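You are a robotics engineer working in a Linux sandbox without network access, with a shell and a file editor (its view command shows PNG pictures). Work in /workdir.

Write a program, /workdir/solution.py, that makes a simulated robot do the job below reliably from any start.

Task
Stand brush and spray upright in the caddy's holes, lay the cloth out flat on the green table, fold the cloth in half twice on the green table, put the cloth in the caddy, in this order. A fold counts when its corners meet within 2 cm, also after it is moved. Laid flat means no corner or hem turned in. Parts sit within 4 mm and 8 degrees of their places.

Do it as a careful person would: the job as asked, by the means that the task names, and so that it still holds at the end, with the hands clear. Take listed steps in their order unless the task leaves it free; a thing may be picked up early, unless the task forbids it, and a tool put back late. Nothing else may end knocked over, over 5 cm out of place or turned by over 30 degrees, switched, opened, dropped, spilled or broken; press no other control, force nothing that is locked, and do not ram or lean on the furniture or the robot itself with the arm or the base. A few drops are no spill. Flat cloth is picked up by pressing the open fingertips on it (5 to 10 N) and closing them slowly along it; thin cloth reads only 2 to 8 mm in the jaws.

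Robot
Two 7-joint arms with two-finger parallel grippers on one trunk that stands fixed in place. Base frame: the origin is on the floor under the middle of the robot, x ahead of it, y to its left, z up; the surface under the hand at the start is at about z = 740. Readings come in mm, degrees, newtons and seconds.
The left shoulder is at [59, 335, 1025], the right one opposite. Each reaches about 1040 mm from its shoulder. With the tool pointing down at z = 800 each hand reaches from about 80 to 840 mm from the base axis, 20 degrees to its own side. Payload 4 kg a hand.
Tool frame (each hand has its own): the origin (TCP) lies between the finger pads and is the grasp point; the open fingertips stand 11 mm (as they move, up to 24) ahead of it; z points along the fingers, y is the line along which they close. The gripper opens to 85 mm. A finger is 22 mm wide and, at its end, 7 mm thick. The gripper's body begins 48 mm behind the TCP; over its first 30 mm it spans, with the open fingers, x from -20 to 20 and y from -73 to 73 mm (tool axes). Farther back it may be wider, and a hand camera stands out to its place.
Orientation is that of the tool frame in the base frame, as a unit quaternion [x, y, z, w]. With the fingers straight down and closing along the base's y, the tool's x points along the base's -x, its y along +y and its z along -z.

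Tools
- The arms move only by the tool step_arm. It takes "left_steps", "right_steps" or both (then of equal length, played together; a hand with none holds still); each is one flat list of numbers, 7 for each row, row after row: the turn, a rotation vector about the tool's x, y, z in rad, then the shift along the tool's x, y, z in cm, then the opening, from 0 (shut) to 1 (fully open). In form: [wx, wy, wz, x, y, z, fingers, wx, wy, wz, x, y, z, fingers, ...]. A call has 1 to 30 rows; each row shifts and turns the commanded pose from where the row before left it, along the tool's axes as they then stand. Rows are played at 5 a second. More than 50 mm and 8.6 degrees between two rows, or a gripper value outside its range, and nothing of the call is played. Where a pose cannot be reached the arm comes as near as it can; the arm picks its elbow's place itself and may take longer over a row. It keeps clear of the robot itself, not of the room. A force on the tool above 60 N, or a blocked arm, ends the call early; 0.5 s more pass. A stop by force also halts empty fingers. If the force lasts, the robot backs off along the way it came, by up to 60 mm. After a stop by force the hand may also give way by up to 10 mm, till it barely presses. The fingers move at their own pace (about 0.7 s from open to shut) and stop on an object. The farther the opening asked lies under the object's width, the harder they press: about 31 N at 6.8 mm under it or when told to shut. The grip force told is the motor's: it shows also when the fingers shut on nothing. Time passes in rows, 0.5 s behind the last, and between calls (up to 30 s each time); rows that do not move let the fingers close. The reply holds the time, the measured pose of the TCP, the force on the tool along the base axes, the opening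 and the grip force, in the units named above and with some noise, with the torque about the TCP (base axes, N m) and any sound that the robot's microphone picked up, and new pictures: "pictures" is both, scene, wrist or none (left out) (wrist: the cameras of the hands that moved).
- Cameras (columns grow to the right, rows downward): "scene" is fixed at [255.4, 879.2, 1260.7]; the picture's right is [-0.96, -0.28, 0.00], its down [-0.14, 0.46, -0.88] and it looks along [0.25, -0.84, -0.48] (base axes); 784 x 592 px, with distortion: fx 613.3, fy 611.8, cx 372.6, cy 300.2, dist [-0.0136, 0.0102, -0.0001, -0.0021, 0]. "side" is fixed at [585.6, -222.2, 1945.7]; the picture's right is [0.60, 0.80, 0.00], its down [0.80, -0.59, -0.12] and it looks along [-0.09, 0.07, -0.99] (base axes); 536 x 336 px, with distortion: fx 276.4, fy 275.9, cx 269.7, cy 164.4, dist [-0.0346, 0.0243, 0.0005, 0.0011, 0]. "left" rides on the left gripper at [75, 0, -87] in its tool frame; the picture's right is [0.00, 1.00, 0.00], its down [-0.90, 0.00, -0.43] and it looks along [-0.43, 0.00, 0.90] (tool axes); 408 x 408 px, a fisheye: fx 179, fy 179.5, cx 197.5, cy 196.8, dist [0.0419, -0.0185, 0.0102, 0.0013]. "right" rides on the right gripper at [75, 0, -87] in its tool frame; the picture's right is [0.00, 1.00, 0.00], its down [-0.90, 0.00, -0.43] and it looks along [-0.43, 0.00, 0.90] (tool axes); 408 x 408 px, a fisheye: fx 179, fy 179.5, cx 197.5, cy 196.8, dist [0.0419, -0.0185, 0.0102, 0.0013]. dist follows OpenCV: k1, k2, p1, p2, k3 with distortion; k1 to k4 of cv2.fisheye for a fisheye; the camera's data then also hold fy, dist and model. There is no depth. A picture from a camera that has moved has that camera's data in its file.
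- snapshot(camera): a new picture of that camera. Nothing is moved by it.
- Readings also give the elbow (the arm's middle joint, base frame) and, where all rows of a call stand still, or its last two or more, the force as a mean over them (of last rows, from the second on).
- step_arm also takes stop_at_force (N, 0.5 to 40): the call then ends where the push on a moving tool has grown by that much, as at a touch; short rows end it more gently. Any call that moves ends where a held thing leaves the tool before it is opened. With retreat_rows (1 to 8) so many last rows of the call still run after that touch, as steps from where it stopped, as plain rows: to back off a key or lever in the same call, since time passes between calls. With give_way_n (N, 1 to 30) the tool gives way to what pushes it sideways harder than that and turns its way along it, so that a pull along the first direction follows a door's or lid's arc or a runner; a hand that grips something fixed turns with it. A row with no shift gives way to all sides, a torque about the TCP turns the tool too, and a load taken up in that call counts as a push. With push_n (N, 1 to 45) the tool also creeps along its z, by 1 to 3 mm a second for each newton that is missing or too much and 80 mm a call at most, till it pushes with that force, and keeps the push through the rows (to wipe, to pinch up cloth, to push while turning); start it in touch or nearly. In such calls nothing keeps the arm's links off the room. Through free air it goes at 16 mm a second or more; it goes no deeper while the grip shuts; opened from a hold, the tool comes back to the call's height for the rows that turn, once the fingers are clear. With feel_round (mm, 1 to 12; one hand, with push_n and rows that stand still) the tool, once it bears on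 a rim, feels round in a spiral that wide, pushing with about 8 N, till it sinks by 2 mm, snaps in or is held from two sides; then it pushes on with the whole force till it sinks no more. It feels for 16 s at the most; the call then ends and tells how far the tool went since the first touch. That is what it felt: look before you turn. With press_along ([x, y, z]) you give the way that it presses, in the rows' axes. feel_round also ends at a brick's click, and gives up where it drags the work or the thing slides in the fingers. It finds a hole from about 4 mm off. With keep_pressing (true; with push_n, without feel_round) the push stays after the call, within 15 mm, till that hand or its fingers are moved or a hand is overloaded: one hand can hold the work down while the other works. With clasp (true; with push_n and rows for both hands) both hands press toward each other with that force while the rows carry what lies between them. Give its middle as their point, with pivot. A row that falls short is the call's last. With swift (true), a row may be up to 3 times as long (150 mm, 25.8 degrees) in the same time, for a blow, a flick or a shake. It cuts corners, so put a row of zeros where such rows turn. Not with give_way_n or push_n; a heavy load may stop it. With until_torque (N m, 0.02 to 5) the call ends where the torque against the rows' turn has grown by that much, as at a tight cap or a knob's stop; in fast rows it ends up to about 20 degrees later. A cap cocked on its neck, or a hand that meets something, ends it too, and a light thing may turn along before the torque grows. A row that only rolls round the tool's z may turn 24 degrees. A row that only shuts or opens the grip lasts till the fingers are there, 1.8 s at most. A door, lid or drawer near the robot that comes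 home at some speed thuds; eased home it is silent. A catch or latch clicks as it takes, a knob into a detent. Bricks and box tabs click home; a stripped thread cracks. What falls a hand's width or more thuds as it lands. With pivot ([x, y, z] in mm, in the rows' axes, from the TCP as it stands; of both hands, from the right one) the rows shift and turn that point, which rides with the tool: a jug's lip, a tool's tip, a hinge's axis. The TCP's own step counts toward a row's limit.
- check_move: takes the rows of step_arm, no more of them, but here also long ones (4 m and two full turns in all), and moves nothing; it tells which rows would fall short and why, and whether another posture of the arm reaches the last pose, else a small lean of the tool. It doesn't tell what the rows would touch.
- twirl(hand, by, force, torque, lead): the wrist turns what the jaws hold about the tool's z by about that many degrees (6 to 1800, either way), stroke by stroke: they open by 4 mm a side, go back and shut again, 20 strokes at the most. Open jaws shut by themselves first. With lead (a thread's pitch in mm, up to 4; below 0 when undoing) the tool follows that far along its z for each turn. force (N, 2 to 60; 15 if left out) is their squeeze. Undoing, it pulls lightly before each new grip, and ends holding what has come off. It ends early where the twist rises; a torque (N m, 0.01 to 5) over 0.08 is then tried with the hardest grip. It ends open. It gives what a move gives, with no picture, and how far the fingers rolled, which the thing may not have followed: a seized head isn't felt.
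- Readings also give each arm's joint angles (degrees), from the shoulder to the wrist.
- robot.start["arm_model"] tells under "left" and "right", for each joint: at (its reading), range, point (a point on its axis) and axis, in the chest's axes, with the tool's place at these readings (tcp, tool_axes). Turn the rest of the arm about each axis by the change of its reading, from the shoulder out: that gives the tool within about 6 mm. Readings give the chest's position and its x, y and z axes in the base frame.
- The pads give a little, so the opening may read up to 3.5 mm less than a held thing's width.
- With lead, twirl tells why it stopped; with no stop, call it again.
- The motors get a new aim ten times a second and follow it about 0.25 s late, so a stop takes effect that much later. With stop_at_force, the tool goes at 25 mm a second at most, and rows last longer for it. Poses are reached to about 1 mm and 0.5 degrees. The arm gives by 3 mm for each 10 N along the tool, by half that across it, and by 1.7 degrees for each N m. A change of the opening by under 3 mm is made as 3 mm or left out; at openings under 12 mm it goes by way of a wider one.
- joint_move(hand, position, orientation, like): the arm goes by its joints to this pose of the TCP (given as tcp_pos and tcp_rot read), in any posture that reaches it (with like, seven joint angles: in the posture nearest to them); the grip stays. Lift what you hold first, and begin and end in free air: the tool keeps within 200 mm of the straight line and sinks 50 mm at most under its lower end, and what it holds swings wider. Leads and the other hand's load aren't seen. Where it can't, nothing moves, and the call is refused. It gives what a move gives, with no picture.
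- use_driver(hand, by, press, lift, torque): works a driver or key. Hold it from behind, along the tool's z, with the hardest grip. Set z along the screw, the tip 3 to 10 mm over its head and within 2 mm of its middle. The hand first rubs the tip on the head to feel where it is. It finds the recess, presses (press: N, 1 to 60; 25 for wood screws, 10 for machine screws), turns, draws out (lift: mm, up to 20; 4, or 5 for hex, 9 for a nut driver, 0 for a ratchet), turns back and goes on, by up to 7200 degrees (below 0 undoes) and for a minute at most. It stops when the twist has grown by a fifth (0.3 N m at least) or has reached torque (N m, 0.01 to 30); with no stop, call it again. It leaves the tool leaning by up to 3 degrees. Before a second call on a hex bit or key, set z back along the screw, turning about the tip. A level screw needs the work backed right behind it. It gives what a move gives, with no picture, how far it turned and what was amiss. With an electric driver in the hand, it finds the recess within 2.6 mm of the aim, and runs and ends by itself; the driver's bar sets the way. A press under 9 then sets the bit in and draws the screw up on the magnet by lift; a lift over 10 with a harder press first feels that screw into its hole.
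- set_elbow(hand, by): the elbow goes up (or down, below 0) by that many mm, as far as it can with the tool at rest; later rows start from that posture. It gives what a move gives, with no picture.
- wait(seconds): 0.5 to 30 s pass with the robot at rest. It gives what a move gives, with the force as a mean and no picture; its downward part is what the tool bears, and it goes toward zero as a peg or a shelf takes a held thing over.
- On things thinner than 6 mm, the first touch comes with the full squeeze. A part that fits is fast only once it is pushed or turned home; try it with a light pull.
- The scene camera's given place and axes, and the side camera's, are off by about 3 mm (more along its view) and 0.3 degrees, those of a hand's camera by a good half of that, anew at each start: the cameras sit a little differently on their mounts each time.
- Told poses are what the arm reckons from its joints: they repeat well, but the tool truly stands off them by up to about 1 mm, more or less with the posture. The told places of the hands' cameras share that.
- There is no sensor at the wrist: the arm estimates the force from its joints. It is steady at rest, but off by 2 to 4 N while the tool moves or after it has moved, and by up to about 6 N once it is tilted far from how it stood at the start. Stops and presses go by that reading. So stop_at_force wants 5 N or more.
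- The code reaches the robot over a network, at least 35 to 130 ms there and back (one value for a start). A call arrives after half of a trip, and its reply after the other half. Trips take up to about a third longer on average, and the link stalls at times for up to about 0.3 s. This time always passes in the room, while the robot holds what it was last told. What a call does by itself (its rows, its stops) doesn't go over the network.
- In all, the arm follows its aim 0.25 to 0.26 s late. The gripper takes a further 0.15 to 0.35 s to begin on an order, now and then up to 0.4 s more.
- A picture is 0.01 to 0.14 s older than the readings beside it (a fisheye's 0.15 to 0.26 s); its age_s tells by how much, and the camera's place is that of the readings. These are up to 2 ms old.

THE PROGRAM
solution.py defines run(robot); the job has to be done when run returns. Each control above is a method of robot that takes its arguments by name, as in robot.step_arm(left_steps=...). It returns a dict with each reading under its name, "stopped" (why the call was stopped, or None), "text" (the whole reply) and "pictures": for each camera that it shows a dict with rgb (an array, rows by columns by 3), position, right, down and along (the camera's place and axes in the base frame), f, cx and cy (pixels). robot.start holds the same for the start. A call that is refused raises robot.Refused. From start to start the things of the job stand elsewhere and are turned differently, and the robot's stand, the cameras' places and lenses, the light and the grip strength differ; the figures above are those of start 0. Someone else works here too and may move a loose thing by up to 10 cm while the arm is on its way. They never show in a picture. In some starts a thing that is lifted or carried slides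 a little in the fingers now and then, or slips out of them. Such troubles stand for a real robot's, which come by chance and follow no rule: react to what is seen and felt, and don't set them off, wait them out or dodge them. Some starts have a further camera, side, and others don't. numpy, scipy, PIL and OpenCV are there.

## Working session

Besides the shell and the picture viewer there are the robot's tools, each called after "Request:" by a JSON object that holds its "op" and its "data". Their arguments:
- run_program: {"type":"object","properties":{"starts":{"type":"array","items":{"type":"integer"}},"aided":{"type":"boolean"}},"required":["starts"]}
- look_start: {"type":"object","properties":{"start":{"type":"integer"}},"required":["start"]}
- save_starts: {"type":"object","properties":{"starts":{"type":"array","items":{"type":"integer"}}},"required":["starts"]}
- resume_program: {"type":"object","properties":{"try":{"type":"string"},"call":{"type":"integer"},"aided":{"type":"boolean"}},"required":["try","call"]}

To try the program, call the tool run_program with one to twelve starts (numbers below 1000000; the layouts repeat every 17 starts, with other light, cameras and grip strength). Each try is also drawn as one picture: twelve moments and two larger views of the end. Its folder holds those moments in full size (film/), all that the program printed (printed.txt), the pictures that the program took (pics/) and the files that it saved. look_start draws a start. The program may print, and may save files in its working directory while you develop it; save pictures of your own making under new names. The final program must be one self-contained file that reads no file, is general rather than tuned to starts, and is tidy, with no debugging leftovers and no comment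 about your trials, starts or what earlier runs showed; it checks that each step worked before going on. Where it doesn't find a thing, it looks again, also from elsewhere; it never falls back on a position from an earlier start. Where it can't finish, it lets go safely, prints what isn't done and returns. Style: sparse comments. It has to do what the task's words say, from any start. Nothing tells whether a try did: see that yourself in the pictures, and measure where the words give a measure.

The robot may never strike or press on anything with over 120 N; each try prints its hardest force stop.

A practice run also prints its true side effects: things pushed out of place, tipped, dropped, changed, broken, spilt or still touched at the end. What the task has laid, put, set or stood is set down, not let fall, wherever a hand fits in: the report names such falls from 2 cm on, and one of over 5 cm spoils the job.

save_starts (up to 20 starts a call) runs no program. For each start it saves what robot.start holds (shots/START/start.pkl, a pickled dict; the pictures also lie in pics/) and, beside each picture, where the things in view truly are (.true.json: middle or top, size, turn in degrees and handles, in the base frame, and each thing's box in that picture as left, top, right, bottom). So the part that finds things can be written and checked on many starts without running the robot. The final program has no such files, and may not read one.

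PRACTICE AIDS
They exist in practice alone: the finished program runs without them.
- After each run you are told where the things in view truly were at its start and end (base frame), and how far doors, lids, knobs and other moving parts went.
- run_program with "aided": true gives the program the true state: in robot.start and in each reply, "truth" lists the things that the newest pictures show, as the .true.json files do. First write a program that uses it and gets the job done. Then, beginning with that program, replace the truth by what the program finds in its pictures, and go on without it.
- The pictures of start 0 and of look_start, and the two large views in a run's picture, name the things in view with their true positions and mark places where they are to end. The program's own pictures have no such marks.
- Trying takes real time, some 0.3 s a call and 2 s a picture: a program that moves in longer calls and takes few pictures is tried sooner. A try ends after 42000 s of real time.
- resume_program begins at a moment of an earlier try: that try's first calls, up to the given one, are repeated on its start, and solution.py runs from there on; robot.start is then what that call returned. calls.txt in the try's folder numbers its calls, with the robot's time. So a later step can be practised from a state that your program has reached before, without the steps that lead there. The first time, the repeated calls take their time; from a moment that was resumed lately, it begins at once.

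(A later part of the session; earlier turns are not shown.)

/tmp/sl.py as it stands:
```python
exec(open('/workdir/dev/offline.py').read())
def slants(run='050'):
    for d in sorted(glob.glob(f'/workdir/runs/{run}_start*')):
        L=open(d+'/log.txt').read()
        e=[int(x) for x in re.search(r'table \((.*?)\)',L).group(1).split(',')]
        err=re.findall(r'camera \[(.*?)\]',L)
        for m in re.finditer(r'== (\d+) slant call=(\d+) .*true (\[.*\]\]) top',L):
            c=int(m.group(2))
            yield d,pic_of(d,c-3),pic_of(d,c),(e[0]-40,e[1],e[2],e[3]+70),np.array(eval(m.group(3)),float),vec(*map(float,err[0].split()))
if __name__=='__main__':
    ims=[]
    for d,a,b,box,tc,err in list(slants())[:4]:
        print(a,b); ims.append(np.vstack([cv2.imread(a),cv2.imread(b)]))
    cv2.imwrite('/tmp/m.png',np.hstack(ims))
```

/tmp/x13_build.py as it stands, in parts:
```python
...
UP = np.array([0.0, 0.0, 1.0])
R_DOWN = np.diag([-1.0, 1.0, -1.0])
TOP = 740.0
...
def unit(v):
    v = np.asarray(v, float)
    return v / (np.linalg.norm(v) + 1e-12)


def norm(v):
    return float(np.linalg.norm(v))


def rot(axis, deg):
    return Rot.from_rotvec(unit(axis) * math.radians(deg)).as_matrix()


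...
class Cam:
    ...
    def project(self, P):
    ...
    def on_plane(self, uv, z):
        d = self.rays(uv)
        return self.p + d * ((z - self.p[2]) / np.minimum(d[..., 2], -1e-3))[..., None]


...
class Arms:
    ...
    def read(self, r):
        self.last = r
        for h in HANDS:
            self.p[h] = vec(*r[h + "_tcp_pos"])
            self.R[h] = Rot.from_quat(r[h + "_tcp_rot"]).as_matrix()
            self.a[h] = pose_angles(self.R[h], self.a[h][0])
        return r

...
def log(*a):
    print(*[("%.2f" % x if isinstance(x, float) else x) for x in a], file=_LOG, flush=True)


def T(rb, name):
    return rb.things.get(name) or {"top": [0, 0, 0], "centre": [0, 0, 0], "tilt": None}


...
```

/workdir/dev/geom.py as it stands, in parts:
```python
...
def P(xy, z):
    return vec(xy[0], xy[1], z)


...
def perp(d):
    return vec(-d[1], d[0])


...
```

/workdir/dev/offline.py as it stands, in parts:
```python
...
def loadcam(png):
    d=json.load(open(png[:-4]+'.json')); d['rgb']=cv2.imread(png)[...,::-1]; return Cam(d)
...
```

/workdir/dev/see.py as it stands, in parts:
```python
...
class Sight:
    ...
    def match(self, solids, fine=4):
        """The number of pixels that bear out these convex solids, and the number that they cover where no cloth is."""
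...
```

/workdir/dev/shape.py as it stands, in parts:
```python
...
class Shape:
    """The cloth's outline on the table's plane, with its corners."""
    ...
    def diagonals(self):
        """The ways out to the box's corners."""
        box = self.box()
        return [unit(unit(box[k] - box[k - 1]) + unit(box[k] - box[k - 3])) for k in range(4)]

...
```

View /tmp/m.png

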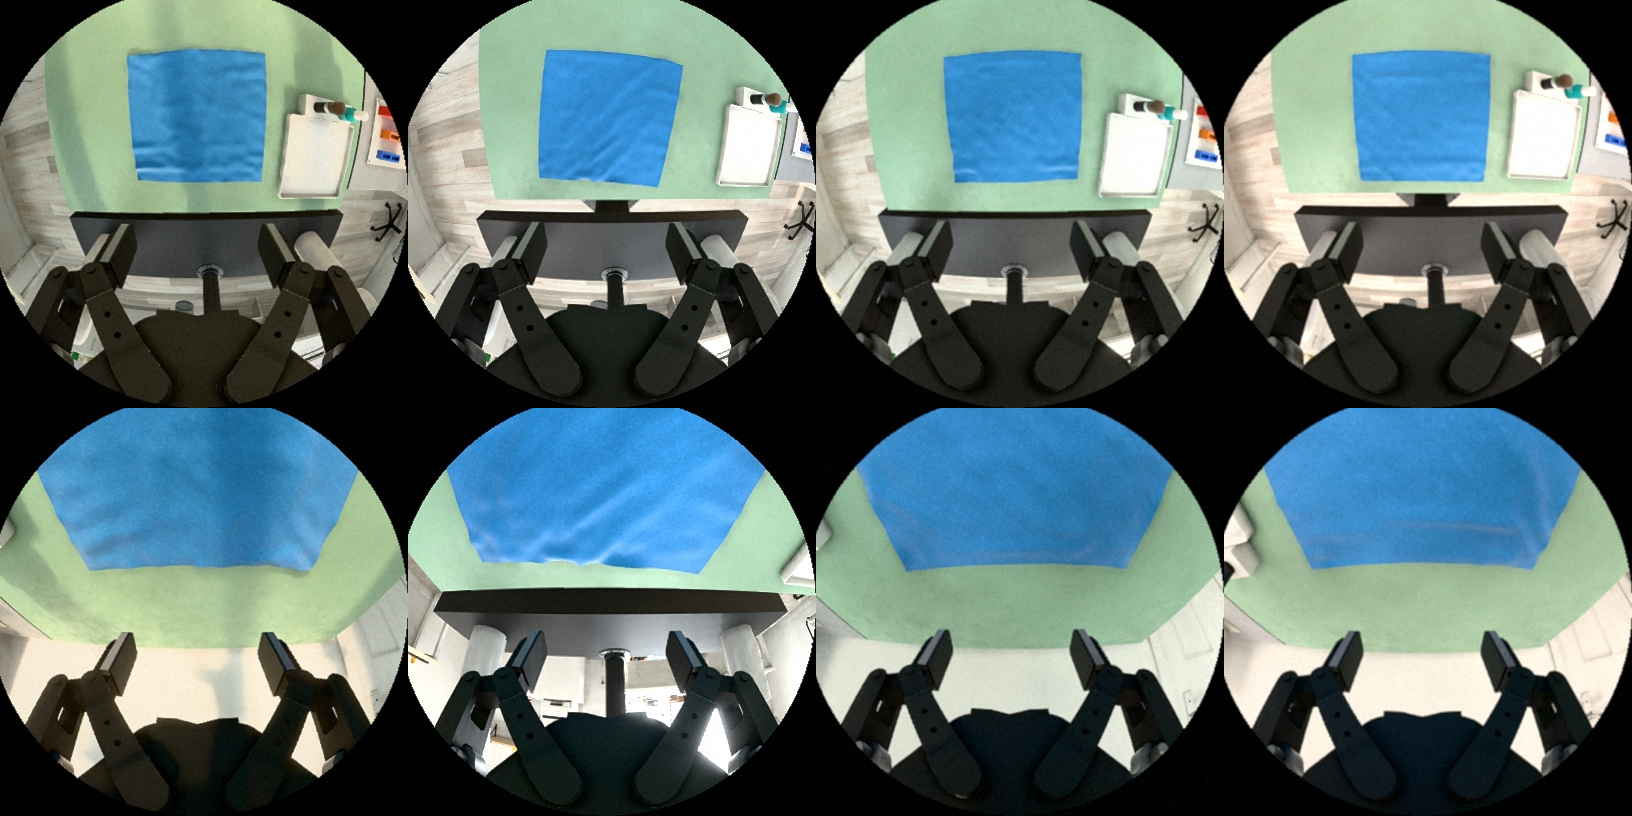

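```bash
cd /workdir; cat > /tmp/sl2.py <<'E'
exec(open('/tmp/sl.py').read().split("if __name__")[0])
R180=rot(UP,180)@R_DOWN
res=[]
for d,a,b,box,tc,err in slants():
    A,B=loadcam(a),loadcam(b)
    ce=R180.T@P(-err,0)
    def toolR(c):
        M=np.array([[0,1,0],[-0.9,0,-0.43],[-0.43,0,0.9]]); M/=np.linalg.norm(M,axis=1)[:,None]
        return c.R.T@M
    print(d[-3:],end=' ')
    sign=-1
    for c in (A,B): c.p-=toolR(c)@ce*(-1)*-1 if False else 0
    for c in (A,B): c.p-=toolR(c)@(toolR(A).T@P(err,0))*0
    ce=rot(UP,0)@R_DOWN; ce=ce.T@P(-err,0)
    for c in (A,B): c.p-=toolR(c)@ce
    s,low=Shape(A,box,TOP+1.5),Shape(B,box,TOP+1.5)
    look=unit(B.R[2,:2])
    for out in s.diagonals():
        if out@look>0:
            t=tc[np.argmax(tc[:,:2]@out)]
            ea=(s.c@out).max()-A.on_plane(A.project(t),TOP+1.5)[:2]@out
            eb=(low.c@out).max()-B.on_plane(B.project(t),TOP+1.5)[:2]@out
            # profile along hems
            tip=s.c[np.argmax(s.c@out)]
            prof=[]
            for n in (unit(out+perp(out)),unit(out-perp(out))):
                al=unit(out-n*(out@n))
                row=[]
                for k in (8,20,40,60,90,120,150):
                    def ext(sh):
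                        q=sh.c[(np.abs((tip-sh.c)@al-k)<5)&(np.abs((sh.c-tip)@n)<30)]
                        return (q@n).mean() if len(q) else np.nan
                    row.append(ext(low)-ext(s))
                prof.append(np.array(row))
            print('\n   h%2d  meas %4.1f ea %4.1f eb %4.1f'%(t[2]-741,(low.c@out).max()-(s.c@out).max(),ea,eb),prof[0],prof[1],end='')
    print()
E
python3 /tmp/sl2.py
```

```text
117 
   h 0  meas  3.3 ea -1.1 eb  2.6 [2.  2.2 2.6 4.  2.3 2.  3.4] [ 1.3  1.1  2.4  2.5  3.9  3.  -5.7]
   h 1  meas  5.2 ea -1.9 eb  2.9 [  5.2   5.2   3.1   3.9   5.    3.9 -10.7] [5.3 3.9 4.  1.8 1.7 4.5 3.9]
118 
   h 1  meas  3.3 ea -4.5 eb -1.5 [2.3 2.5 2.6 4.3 3.5 2.9 3.7] [1.2 1.6 1.5 1.7 5.6 5.7 1. ]
   h 0  meas  1.8 ea -3.2 eb -1.1 [1.5 3.2 1.3 1.4 3.7 2.4 1.9] [ -0.    0.8   2.3   0.9   1.    0.8 -30.6]
119 
   h 4  meas  3.8 ea -3.3 eb -2.3 [2.2 2.6 1.8 1.  0.3 0.5 0.8] [ 1.5  2.   1.1 -0.3  0.6 -0.9 -4.3]
   h 2  meas  2.5 ea -4.1 eb -2.8 [ 0.7 -0.   1.   2.4  3.   2.1 -9.3] [ 0.7  0.   0.   0.7 -0.2  0.   0.8]
120 
   h 4  meas  5.4 ea -3.7 eb -1.1 [4.2 5.1 4.9 3.8 3.2 2.  2.4] [  1.2   1.    0.    1.    0.8   0.8 -11.7]
   h 1  meas  4.0 ea -4.0 eb -0.4 [ 2.   1.3  4.1  2.   2.9  3.  -6.6] [1.9 2.1 2.  1.9 2.  2.  2. ]
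121 
   h 1  meas  3.1 ea -4.3 eb -1.6 [  2.2   4.6   4.9   2.1   3.9   3.  -15.2] [0.4 0.7 0.1 0.4 0.8 1.3 0.9]
   h 0  meas  0.5 ea -2.8 eb -2.0 [ 1.   0.8  1.4  3.6 -0.6 -0.8  0.9] [  0.1   1.    0.   -0.6   0.2   1.3 -11.9]
122 
   h 0  meas -9.1 ea -2.7 eb -11.5 [-16.8  -1.1   0.2   1.    0.6   5.3 -28.2] [-10.9  -2.9   5.    1.4   1.8  -0.    3.6]
   h 4  meas  4.3 ea -5.5 eb -4.0 [ 2.   0.8  3.2  1.4  1.  -0.   3.7] [ 1.7 -0.1  4.5  1.   1.   1.   0.3]
123 
   h 0  meas -0.2 ea -4.7 eb -4.6 [1.  2.3 1.  2.5 3.  1.9 0.4] [ -1.3  -0.2  -1.7  -1.6  -0.8  -1.  -16.7]
   h 4  meas  4.7 ea -5.0 eb -3.1 [4.7 1.8 2.8 2.1 2.3 2.  2.1] [5.9 0.2 0.  3.4 1.8 0.9 0.3]
124 
   h 0  meas  2.1 ea -4.8 eb -2.2 [2.  2.  2.4 3.  3.3 2.  3.1] [  0.1   2.4   2.4   1.    1.2   2.2 -14. ]
   h 0  meas  2.1 ea -4.0 eb -1.5 [  2.2   1.1   0.1   0.6   0.1   0.5 -14.1] [1.7 2.3 2.6 3.4 2.2 3.2 3.2]
125 
   h 0  meas -0.5 ea -4.4 eb -4.5 [-0.  -0.3  1.   1.  -0.   0.   1. ] [ -1.7  -2.   -1.   -1.   -0.1  -1.2 -16.4]
   h 1  meas  3.1 ea -4.6 eb -1.9 [ 3.   3.   2.8  5.1  2.   3.  -2.8] [ 0.9  3.1  1.1 -0.4  0.8  0.   1. ]
126 
   h 1  meas  3.9 ea -3.5 eb  0.0 [ 4.6  2.3  3.4  2.3  2.2  2.3 -5.9] [1.  0.4 1.9 2.  1.5 1.  1. ]
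   h 0  meas  3.3 ea -1.3 eb  2.4 [7.3 6.3 3.5 1.  3.3 2.7 1. ] [  1.    1.2   3.4   3.7   5.    5.3 -18.3]
127 
   h 0  meas  3.3 ea -3.9 eb -0.3 [3.8 3.3 4.  3.2 3.1 3.  3. ] [ 0.8  0.6  1.   3.9  2.1  2.  -8.8]
   h 2  meas  3.4 ea -6.8 eb -4.6 [0.1 1.5 0.7 0.1 0.4 0.6 0.9] [4.  4.  3.3 3.  2.3 3.2 2.4]
128 
   h 2  meas  3.0 ea -2.7 eb -0.8 [  3.6   2.3   1.9   1.6   2.    2.1 -12. ] [-0.2  3.5  3.3  1.6 -0.2 -0.  -0. ]
   h 0  meas  0.2 ea -5.4 eb -4.8 [-0.1  1.9  0.9  0.7  0.2  0.6  0. ] [ -0.8  -0.6  -0.3  -1.    0.4  -0.3 -11.6]
```

```bash
cd /workdir; cat > /tmp/sl3.py <<'E'
exec(open('/tmp/sl.py').read().split("if __name__")[0])
ims=[]
for d,a,b,box,tc,err in slants():
    B=loadcam(b); look=unit(B.R[2,:2]); col=[]
    for t in tc:
        if (t[:2]-tc[:,:2].mean(0))@look>0:
            u,v=B.project(t).round().astype(int)
            im=np.clip(B.rgb[v-20:v+20,u-20:u+20,::-1],0,255).astype(np.uint8)
            im=cv2.resize(im,None,fx=4,fy=4,interpolation=cv2.INTER_CUBIC)
            cv2.putText(im,'%s h%d'%(d[-3:],t[2]-741),(2,14),0,0.5,(0,0,0),1); col.append(im)
    ims.append(np.vstack(col))
cv2.imwrite('/tmp/m.png',np.vstack([np.hstack(ims[:6]),np.hstack(ims[6:])]))
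E
python3 /tmp/sl3.py
```

```text
(no output)
```

View /tmp/m.png

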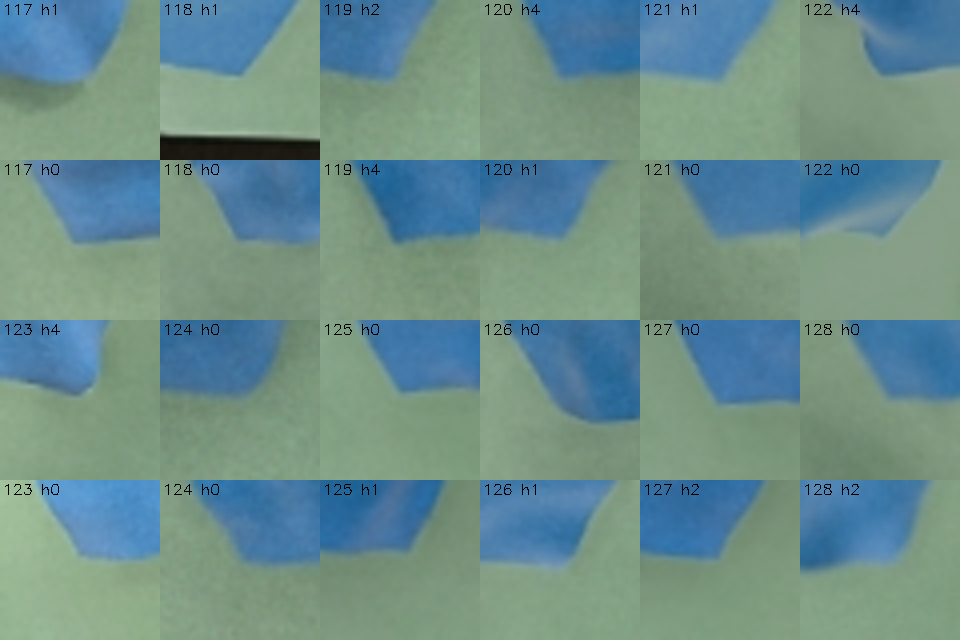

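```bash
cd /workdir; for d in runs/049_start* runs/050_start*; do echo -n "$d "; grep -E "^== .* (halve|quarter|stow|end4)" $d/log.txt | awk '{printf "%s:%s/%s ", $3, $(NF), $(NF-2)}'; echo; done; python3 - <<'E'
import glob,re
for f in sorted(glob.glob('/workdir/runs/0[45][0-9]_start*/log.txt')):
    if int(f.split('/')[-2][:3])<40: continue
    seq=[]; a=None
    for l in open(f):
        m=re.search(r'stage\? area (\S+)',l)
        if m: a=float(m.group(1))
        m=re.match(r'== \d+ (\S+)',l)
        if m and m.group(1) in('wipe','first','relay1','relay-1','halve'): seq.append((m.group(1),a))
    i=0
    while i<len(seq):
        j=i
        while j<len(seq) and seq[j][0]=='wipe': j+=1
        if j-i>=3 and j<len(seq): print(f.split('/')[-2],' '.join('%.2f'%a for _,a in seq[i:j+1]),seq[j][0])
        i=j+1
E
```

```text
runs/049_start105 halve:0.97/749.0 quarter:0.5/757.0 stow:0.25/764.0 end4:0.25/765.0 
runs/049_start106 halve:0.97/749.0 quarter:0.5/750.0 stow:0.26/756.0 end4:0.26/767.0 
runs/049_start107 halve:0.97/750.0 quarter:0.51/752.0 stow:0.26/760.0 end4:0.26/761.0 
runs/049_start108 halve:0.98/748.0 quarter:0.5/754.0 stow:0.26/754.0 end4:0.26/759.0 
runs/049_start109 halve:0.97/748.0 quarter:0.51/755.0 stow:0.26/762.0 end4:0.27/764.0 
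runs/049_start110 halve:0.96/751.0 quarter:0.5/753.0 stow:0.26/759.0 end4:0.27/761.0 
runs/049_start111 halve:0.98/750.0 
runs/049_start112 halve:0.97/751.0 quarter:0.5/752.0 stow:0.25/758.0 end4:0.26/767.0 
runs/049_start113 halve:0.96/749.0 quarter:0.51/752.0 stow:0.26/759.0 end4:0.26/765.0 
runs/049_start114 halve:0.96/749.0 quarter:0.51/752.0 stow:0.25/759.0 end4:0.26/764.0 
runs/049_start115 halve:0.99/755.0 quarter:0.51/760.0 stow:0.25/766.0 end4:0.25/773.0 
runs/049_start116 halve:0.98/749.0 quarter:0.51/753.0 stow:0.26/760.0 end4:0.25/765.0 
runs/050_start117 halve:0.99/752.0 quarter:0.51/748.0 stow:0.25/765.0 end4:0.25/767.0 
runs/050_start118 halve:0.97/751.0 quarter:0.51/753.0 stow:0.25/759.0 end4:0.26/765.0 
runs/050_start119 halve:0.98/753.0 quarter:0.51/754.0 stow:0.26/764.0 end4:0.26/765.0 
runs/050_start120 halve:0.97/748.0 quarter:0.49/755.0 stow:0.26/765.0 end4:0.27/762.0 
runs/050_start121 halve:0.96/750.0 quarter:0.5/751.0 stow:0.26/759.0 end4:0.25/761.0 
runs/050_start122 halve:0.95/750.0 quarter:0.51/753.0 stow:0.25/757.0 end4:0.25/766.0 
runs/050_start123 halve:0.97/748.0 quarter:0.51/751.0 stow:0.26/754.0 end4:0.26/760.0 
runs/050_start124 halve:0.97/749.0 quarter:0.5/750.0 stow:0.26/758.0 end4:0.26/763.0 
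runs/050_start125 halve:0.97/748.0 quarter:0.51/749.0 stow:0.26/759.0 end4:0.26/768.0 
runs/050_start126 halve:0.96/751.0 quarter:0.51/752.0 stow:0.26/758.0 end4:0.24/767.0 
runs/050_start127 halve:0.98/749.0 quarter:0.51/752.0 stow:0.26/757.0 end4:0.27/759.0 
runs/050_start128 halve:0.97/748.0 quarter:0.5/751.0 stow:0.25/759.0 end4:0.26/763.0 
045_start104 0.85 0.95 0.96 0.96 halve
045_start92 0.92 0.94 0.94 0.94 halve
045_start96 0.92 0.94 0.95 0.96 halve
045_start98 0.80 0.92 0.94 0.95 0.93 0.94 halve
045_start99 0.82 0.85 0.85 0.84 0.84 first
045_start99 0.87 0.92 0.95 0.95 halve
049_start105 0.93 0.95 0.94 0.95 halve
049_start106 0.76 0.78 0.93 0.93 relay1
049_start107 0.83 0.93 0.95 0.95 halve
049_start109 0.83 0.97 0.99 0.99 0.99 halve
049_start110 0.91 0.95 0.95 0.96 first
049_start110 0.89 0.94 0.95 0.96 0.96 0.96 0.96 0.97 halve
049_start111 0.82 0.95 0.96 0.96 halve
049_start112 0.69 0.71 0.72 0.74 0.74 0.75 0.76 0.78 0.77 0.77 first
049_start113 0.83 0.95 0.95 0.96 halve
049_start115 0.75 0.75 0.75 0.75 0.76 relay1
049_start115 0.96 0.97 0.97 0.97 0.98 0.97 halve
049_start116 0.81 0.93 0.94 0.95 0.93 relay1
050_start118 0.92 0.94 0.95 0.96 halve
050_start124 0.67 0.68 0.71 0.72 0.72 0.71 first
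050_start126 0.83 0.87 0.87 0.90 first
050_start127 0.84 0.92 0.95 0.96 halve
050_start128 0.66 0.67 0.67 0.67 0.66 0.67 0.67 0.67 first
```

```bash
cd /workdir; for k in 117 119 121 122 128; do echo "# $k"; grep -B1 -A22 "slant call" runs/050_start$k/log.txt | grep -E "^  #" | sed -E 's/F\[[^]]*\]//g; s/ g[0-9.]+//g' | cut -c1-200; done
```

```text
# 117
  #112 t=243.7  | l [540.1, 37.9, 872.0]  w85.3 j[24, 36, -26, 105, 68, 38, 82] | r [400.0, -286.8, 1039.8]  w40.0 j[21, 6, 15, 102, -1, 72, -65]
  #114 t=248.6  | l [404.6, 35.6, 872.5]  w61.1 j[35, 39, -19, 88, 21, 68, 22] | r [493.3, -112.0, 950.0]  w40.0 j[19, 30, -12, 86, 6, 65, 37]
  #115 t=252.5  | l [285.5, 33.0, 872.7]  w41.6 j[51, 22, -2, 115, 1, 42, -55] | r [576.5, 42.8, 871.2]  w40.0 j[23, 58, -35, 53, 30, 76, 131]
  #117 t=253.9  | l [284.8, 33.8, 783.2]  w41.6 j[52, 34, -1, 120, 2, 26, -56] | r [575.5, 42.3, 784.5]  w40.0 j[23, 63, -33, 58, 32, 67, 129]
  #118 t=254.7  | l [284.8, 33.1, 766.6]  w41.6 j[52, 36, -1, 120, 2, 23, -57] | r [576.4, 43.7, 767.3]  w40.0 j[22, 64, -33, 59, 32, 64, 129]
  #119 t=259.9 {'push_n': 7} | l [285.2, 32.1, 765.8]  w10.4 j[52, 36, -1, 120, 2, 23, -57] | r [578.0, 44.1, 765.8]  w9.9 j[23, 65, -32, 59, 32, 64, 128]
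  #120 t=266.3  | l [284.7, 32.9, 766.8]  w2.3 j[52, 36, -1, 121, 2, 23, -57] | r [577.0, 43.7, 765.9]  w2.3 j[23, 65, -32, 59, 32, 64, 128]
  #121 t=270.4  | l [220.7, 189.1, 939.5]  w2.3 j[37, -4, -4, 133, 0, 52, 50] | r [218.7, -104.1, 936.2]  w2.3 j[28, 6, -29, 124, 4, 51, 31]
  #122 t=275.1  | l [432.9, 188.6, 773.1]  w2.3 j[17, 53, 4, 85, -11, 71, 82] | r [432.9, -102.1, 772.4]  w2.3 j[13, 58, -19, 78, 3, 73, 61]
  #123 t=277.5  | l [460.5, 188.2, 821.0]  w26.5 j[17, 51, 5, 78, -11, 80, 82] | r [460.0, -103.0, 820.6]  w26.5 j[12, 56, -20, 70, 3, 82, 61]
  #124 t=281.4  | l [285.1, 42.6, 1073.4]  w85.3 j[85, 8, 39, 94, -5, 80, -45] | r [401.2, -286.8, 1039.4]  w26.5 j[-15, 7, -25, 101, 3, 73, 109]
  #127 t=285.3  | l [350.9, 157.8, 869.5]  w49.9 j[50, 20, 26, 122, -13, 41, 74] | r [400.2, -287.5, 1039.4]  w26.5 j[-15, 7, -25, 101, 3, 73, 109]
  #129 t=286.6  | l [352.8, 157.9, 786.7]  w49.9 j[43, 32, 17, 126, -22, 25, 81]
  #130 t=287.4  | l [351.7, 157.7, 767.0]  w49.9 j[42, 34, 15, 127, -23, 21, 82]
# 119
  #136 t=295.8  | l [537.8, -1.9, 872.5]  w85.3 j[11, 52, -61, 99, 85, 65, 75] | r [400.1, -329.6, 1040.1]  w40.0 j[-12, 6, -13, 102, 1, 73, 119]
  #138 t=302.2  | l [285.8, -6.1, 872.1]  w40.0 j[29, 31, -38, 108, 25, 49, -82] | r [568.7, 2.3, 870.6]  w40.0 j[22, 52, -25, 62, 21, 70, 136]
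  #140 t=303.7  | l [284.8, -6.1, 783.7]  w40.0 j[35, 40, -30, 113, 34, 35, -90] | r [569.0, 2.7, 784.5]  w40.0 j[22, 58, -24, 68, 23, 59, 134]
  #141 t=304.5  | l [284.5, -6.1, 766.0]  w40.0 j[37, 42, -28, 114, 36, 33, -92] | r [569.8, 3.0, 766.1]  w40.0 j[22, 59, -23, 68, 24, 57, 134]
  #142 t=307.3 {'push_n': 7} | l [285.0, -7.1, 765.7]  w9.6 j[37, 42, -28, 114, 36, 32, -91] | r [571.2, 3.9, 765.6]  w9.6 j[22, 59, -23, 68, 24, 58, 134]
  #143 t=308.9  | l [284.5, -5.7, 766.1]  w2.3 j[37, 42, -28, 114, 36, 33, -91] | r [569.7, 3.0, 765.7]  w2.3 j[22, 59, -23, 68, 24, 57, 134]
  #144 t=312.9  | l [223.8, 143.7, 938.9]  w2.3 j[-28, 16, -88, 127, 20, 54, 18] | r [223.4, -142.5, 937.8]  w2.3 j[30, 1, -20, 128, 1, 51, 41]
  #145 t=317.5  | l [436.1, 141.5, 771.9]  w2.3 j[-5, 67, -51, 80, 31, 79, 42] | r [436.4, -143.4, 772.8]  w2.3 j[14, 56, -10, 81, -3, 72, 70]
  #146 t=319.9  | l [464.0, 141.4, 820.7]  w26.5 j[-5, 65, -52, 72, 28, 87, 45] | r [463.8, -142.7, 821.2]  w26.5 j[13, 54, -10, 73, -2, 81, 70]
  #147 t=322.2  | l [399.9, 330.2, 1040.3]  w26.5 j[-61, 29, -91, 100, 30, 81, 85]
  #148 t=331.7 {'hand': 'left', 'position': [399.9, 330.2, 1040.3], 'like': [5, 10, 0, 100, 0, 70, -90], 'orientation': [0.7071067811882138, 0.7071067811848812, 0.0, 0.0]} | l [400.1, 330.5, 1040.3]  
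  #149 t=335.3  | l [287.2, 0.1, 1072.5]  w85.3 j[32, 15, -30, 87, 7, 81, -62] | r [400.8, -330.7, 1039.7]  w26.5 j[-11, 6, -12, 102, 1, 73, 119]
  #152 t=339.3  | l [359.9, 109.7, 871.4]  w49.9 j[8, 28, -38, 114, 24, 45, 30] | r [399.9, -330.0, 1039.4]  w26.5 j[-11, 6, -12, 102, 1, 72, 119]
  #154 t=340.6  | l [360.0, 108.5, 785.8]  w49.9 j[16, 37, -28, 119, 34, 32, 21]
# 121
  #129 t=277.7  | l [304.7, 1.5, 872.8]  w85.2 j[30, 42, -15, 88, -11, 73, -38] | r [400.7, -329.6, 1039.9]  w40.0 j[-25, 7, -28, 101, 4, 73, -64]
  #131 t=284.0  | l [554.0, 4.2, 872.1]  w40.4 j[12, 56, -49, 67, 41, 74, 120] | r [272.6, -4.1, 872.5]  w40.0 j[26, 32, -44, 111, 28, 49, -83]
  #133 t=285.4  | l [552.8, 4.4, 785.0]  w40.4 j[12, 63, -47, 71, 46, 66, 116] | r [273.4, -3.4, 784.1]  w40.0 j[32, 41, -35, 116, 40, 35, -92]
  #134 t=286.2  | l [553.3, 5.1, 765.2]  w40.4 j[12, 64, -47, 72, 47, 63, 115] | r [273.8, -3.8, 765.8]  w40.0 j[34, 43, -32, 116, 42, 33, -94]
  #135 t=289.9 {'push_n': 7} | l [553.8, 4.4, 765.7]  w9.2 j[12, 64, -46, 72, 47, 62, 115] | r [274.1, -2.0, 765.3]  w8.8 j[35, 42, -32, 116, 42, 33, -94]
  #136 t=296.2  | l [553.5, 4.8, 766.0]  w2.4 j[12, 64, -46, 73, 47, 62, 115] | r [273.9, -3.2, 765.7]  w2.9 j[34, 43, -32, 116, 41, 33, -94]
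  #137 t=297.6  | r [273.9, -3.3, 765.7]  w2.4 j[34, 43, -32, 116, 41, 33, -94]
  #138 t=301.3  | l [222.9, 138.9, 940.1]  w2.4 j[2, 3, -48, 126, 3, 52, 37] | r [224.6, -139.6, 939.7]  w2.4 j[-24, 26, -94, 126, 31, 60, 2]
  #139 t=306.0  | l [436.7, 140.2, 772.1]  w2.4 j[3, 60, -31, 80, 14, 74, 55] | r [435.7, -140.2, 773.0]  w2.4 j[-8, 72, -61, 80, 39, 82, 36]
  #140 t=308.4  | l [464.2, 140.0, 820.2]  w26.4 j[3, 58, -32, 72, 13, 83, 57] | r [463.2, -139.2, 821.7]  w26.4 j[-7, 69, -62, 72, 36, 91, 39]
  #141 t=310.7  | r [399.4, -330.5, 1039.1]  w26.4 j[-58, 40, -102, 101, 40, 89, 72]
  #142 t=319.5 {'hand': 'right', 'position': [399.4, -330.5, 1039.1], 'like': [-5, 10, 0, 100, 0, 70, -90], 'orientation': [-0.7071067811859922, 0.7071067811871029, 0.0, 0.0]} | r [398.6, -330.6, 1039
  #143 t=323.3  | l [289.4, 0.3, 1073.9]  w84.8 j[45, 13, -13, 87, 3, 80, -58] | r [400.9, -330.2, 1040.5]  w26.4 j[-8, 6, -8, 102, 0, 73, -61]
# 122
  #209 t=460.2  | l [362.6, -7.8, 872.0]  w85.3 j[28, 48, -15, 76, -8, 80, -38] | r [399.8, -330.3, 1039.7]  w40.0 j[1, 5, 2, 102, 0, 72, 121]
  #211 t=464.6  | l [611.8, -3.9, 872.7]  w40.7 j[29, 55, -5, 51, 4, 74, -34] | r [328.5, -7.7, 871.0]  w40.0 j[54, 27, 6, 106, -4, 47, -46]
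  #213 t=466.0  | l [610.6, -3.1, 783.7]  w40.7 j[29, 60, -5, 57, 5, 63, -34] | r [328.2, -7.5, 784.9]  w40.0 j[53, 37, 4, 111, -5, 32, -45]
  #214 t=466.9  | l [611.6, -3.4, 766.1]  w40.7 j[29, 61, -4, 58, 5, 61, -35] | r [328.1, -7.5, 765.7]  w40.0 j[53, 39, 4, 112, -5, 29, -44]
  #215 t=471.1 {'push_n': 7} | l [613.1, -4.6, 766.3]  w8.6 j[29, 62, -4, 57, 5, 61, -35] | r [329.6, -5.8, 765.4]  w9.7 j[53, 39, 4, 112, -5, 29, -45]
  #216 t=477.5  | l [612.3, -4.0, 766.5]  w2.9 j[29, 62, -4, 57, 5, 62, -35] | r [328.8, -6.9, 766.0]  w2.5 j[53, 39, 4, 112, -5, 29, -45]
  #217 t=479.0  | l [611.9, -3.8, 766.4]  w2.5 j[29, 61, -4, 58, 5, 61, -35]
  #218 t=482.9  | l [276.9, 143.5, 938.4]  w2.5 j[50, 5, 10, 123, -1, 52, -129] | r [276.7, -142.1, 938.9]  w2.5 j[34, 6, -7, 123, 1, 52, 49]
  #219 t=487.6  | l [487.8, 142.1, 772.3]  w2.5 j[23, 60, 11, 68, -17, 82, -99] | r [488.1, -142.9, 772.6]  w2.5 j[17, 60, -2, 68, -8, 80, 75]
  #220 t=489.9  | l [515.8, 142.5, 819.6]  w26.3 j[22, 60, 12, 60, -16, 91, -100] | r [515.7, -143.4, 820.2]  w26.3 j[16, 59, -2, 59, -7, 90, 74]
  #221 t=493.7  | l [342.0, -0.3, 1074.1]  w85.0 j[44, 17, -8, 81, 2, 82, -51] | r [398.7, -329.3, 1040.5]  w26.3 j[-2, 5, -2, 102, 0, 73, 119]
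  #224 t=498.1  | l [410.8, 111.9, 871.5]  w49.7 j[16, 29, -22, 107, 14, 47, 44] | r [400.8, -330.1, 1040.0]  w26.3 j[-2, 6, -2, 102, 0, 73, 120]
  #226 t=499.4  | l [410.9, 111.2, 785.8]  w49.7 j[20, 38, -17, 112, 20, 33, 39]
# 128
  #208 t=438.5  | l [294.9, 0.9, 872.5]  w85.2 j[30, 42, -16, 90, -11, 72, -39] | r [400.1, -330.0, 1039.9]  w40.0 j[-39, 9, -45, 101, 7, 73, 113]
  #210 t=445.1  | l [543.7, 0.2, 871.9]  w40.0 j[12, 56, -51, 68, 42, 74, 120] | r [264.3, 2.9, 872.7]  w40.0 j[39, 27, -26, 111, 16, 45, -75]
  #212 t=446.5  | l [543.5, -1.0, 784.4]  w40.0 j[12, 62, -48, 73, 47, 65, 116] | r [262.8, 1.6, 784.0]  w40.0 j[45, 37, -19, 116, 23, 31, -81]
  #213 t=447.4  | l [542.8, 1.1, 766.6]  w40.0 j[12, 64, -48, 74, 48, 63, 116] | r [263.4, 2.5, 766.0]  w40.0 j[46, 39, -17, 117, 24, 28, -82]
  #214 t=464.6 {'push_n': 7} | l [543.8, 0.0, 765.8]  w8.8 j[13, 64, -47, 74, 48, 63, 116] | r [264.1, 3.3, 765.6]  w8.8 j[46, 39, -17, 117, 24, 27, -82]
  #215 t=470.9  | l [543.0, 0.8, 766.0]  w2.8 j[12, 64, -47, 74, 48, 63, 116] | r [263.3, 2.7, 767.3]  w2.0 j[46, 39, -17, 117, 24, 27, -82]
  #216 t=472.5  | l [543.1, 0.6, 765.9]  w2.0 j[12, 64, -47, 74, 48, 63, 116]
  #217 t=476.4  | l [222.6, 139.4, 937.9]  w2.0 j[2, 3, -48, 127, 3, 51, 38] | r [224.4, -139.7, 938.8]  w2.0 j[9, 2, -41, 127, 2, 51, 39]
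  #218 t=481.1  | l [437.8, 139.3, 772.6]  w2.0 j[3, 60, -32, 80, 14, 74, 56] | r [436.4, -140.6, 772.7]  w2.0 j[5, 59, -28, 80, 11, 73, 58]
  #219 t=483.5  | l [465.0, 139.6, 821.3]  w26.0 j[3, 58, -32, 72, 13, 83, 57] | r [463.8, -140.3, 821.7]  w26.0 j[5, 57, -28, 73, 10, 82, 59]
  #220 t=487.4  | l [289.0, 0.7, 1072.9]  w85.2 j[44, 13, -14, 87, 3, 80, -58] | r [400.1, -329.8, 1039.2]  w26.0 j[-34, 8, -39, 101, 6, 73, 114]
  #223 t=491.3  | l [358.2, 109.6, 871.5]  w49.6 j[18, 25, -24, 115, 15, 44, 39] | r [400.3, -329.7, 1040.1]  w26.0 j[-35, 8, -39, 101, 5, 73, 114]
  #225 t=492.7  | l [360.1, 111.2, 785.4]  w49.6 j[23, 35, -18, 120, 22, 28, 33]
```

```bash
cd /workdir; cat > /tmp/sl4.py <<'E'
exec(open('/tmp/sl.py').read().split("if __name__")[0])
rows=[]
def toolR(c):
    M=np.array([[0,1,0],[-0.9,0,-0.43],[-0.43,0,0.9]]); M/=np.linalg.norm(M,axis=1)[:,None]
    return c.R.T@M
for d,a,b,box,tc,err in slants():
    A,B=loadcam(a),loadcam(b)
    ce=(rot(UP,0)@R_DOWN).T@P(-err,0)
    for c in (A,B): c.p-=toolR(c)@ce
    s,low=Shape(A,box,TOP+1.5),Shape(B,box,TOP+1.5)
    look=unit(B.R[2,:2])
    for out in s.diagonals():
        if out@look>0:
            t=tc[np.argmax(tc[:,:2]@out)]
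            far=np.linalg.norm(s.c-s.c[np.argmax(s.c@out)],axis=1); near=far<120
            g=np.array([cv2.pointPolygonTest(low.c.astype(np.float32),tuple(map(float,p)),True) for p in s.c[near]]); far=far[near]
            rows.append([t[2]-741,(low.c@out).max()-(s.c@out).max(),g[far<12].mean(),g[far<12].mean()-np.median(g[far>40]),g[far<20].mean()-np.percentile(g[far>40],25),(low.c@out).max()-(s.c@out).max()-1.41*np.percentile(g[far>30],25)])
rows=np.array(rows); rows=rows[np.argsort(rows[:,0],kind='stable')]; print(rows)
E
python3 /tmp/sl4.py
```

```text
[[  0.    3.3   1.8  -1.1  -0.4   0.4]
 [  0.    1.8   0.7  -0.3   0.    0.4]
 [  0.    0.5   0.5   0.5   0.8   0.5]
 [  0.   -9.1 -10.2 -11.2  -7.9  -9.7]
 [  0.   -0.2  -0.3  -0.3   1.3   1.6]
 [  0.    2.1   1.2  -0.8   0.4   0.7]
 [  0.    2.1   1.9  -0.1   1.    0.7]
 [  0.   -0.5  -0.8  -0.8   0.    0.9]
 [  0.    3.3   3.4  -0.5   1.6   0.2]
 [  0.    3.3   2.4  -0.6   0.2   0.5]
 [  0.    0.2  -0.5  -0.5   0.5   1.2]
 [  1.    5.2   5.2   2.2   2.8   1.9]
 [  1.    3.3   2.   -2.   -1.    0.5]
 [  1.    4.    2.2  -0.3  -0.    1.2]
 [  1.    3.1   1.4  -0.    1.5   2.7]
 [  1.    3.1   1.9   0.9   2.2   3.1]
 [  1.    3.9   2.7   0.7   1.3   2.5]
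 [  2.    2.5   1.    0.    0.3   2. ]
 [  2.    3.4   2.2   1.2   2.1   3. ]
 [  2.    3.    1.5   0.2   0.9   1.6]
 [  4.    3.8   1.9   1.    2.    3.8]
 [  4.    5.4   2.7   0.7   1.8   4. ]
 [  4.    4.3   2.3   1.3   1.5   4. ]
 [  4.    4.7   3.    1.    0.8   2.8]]
```

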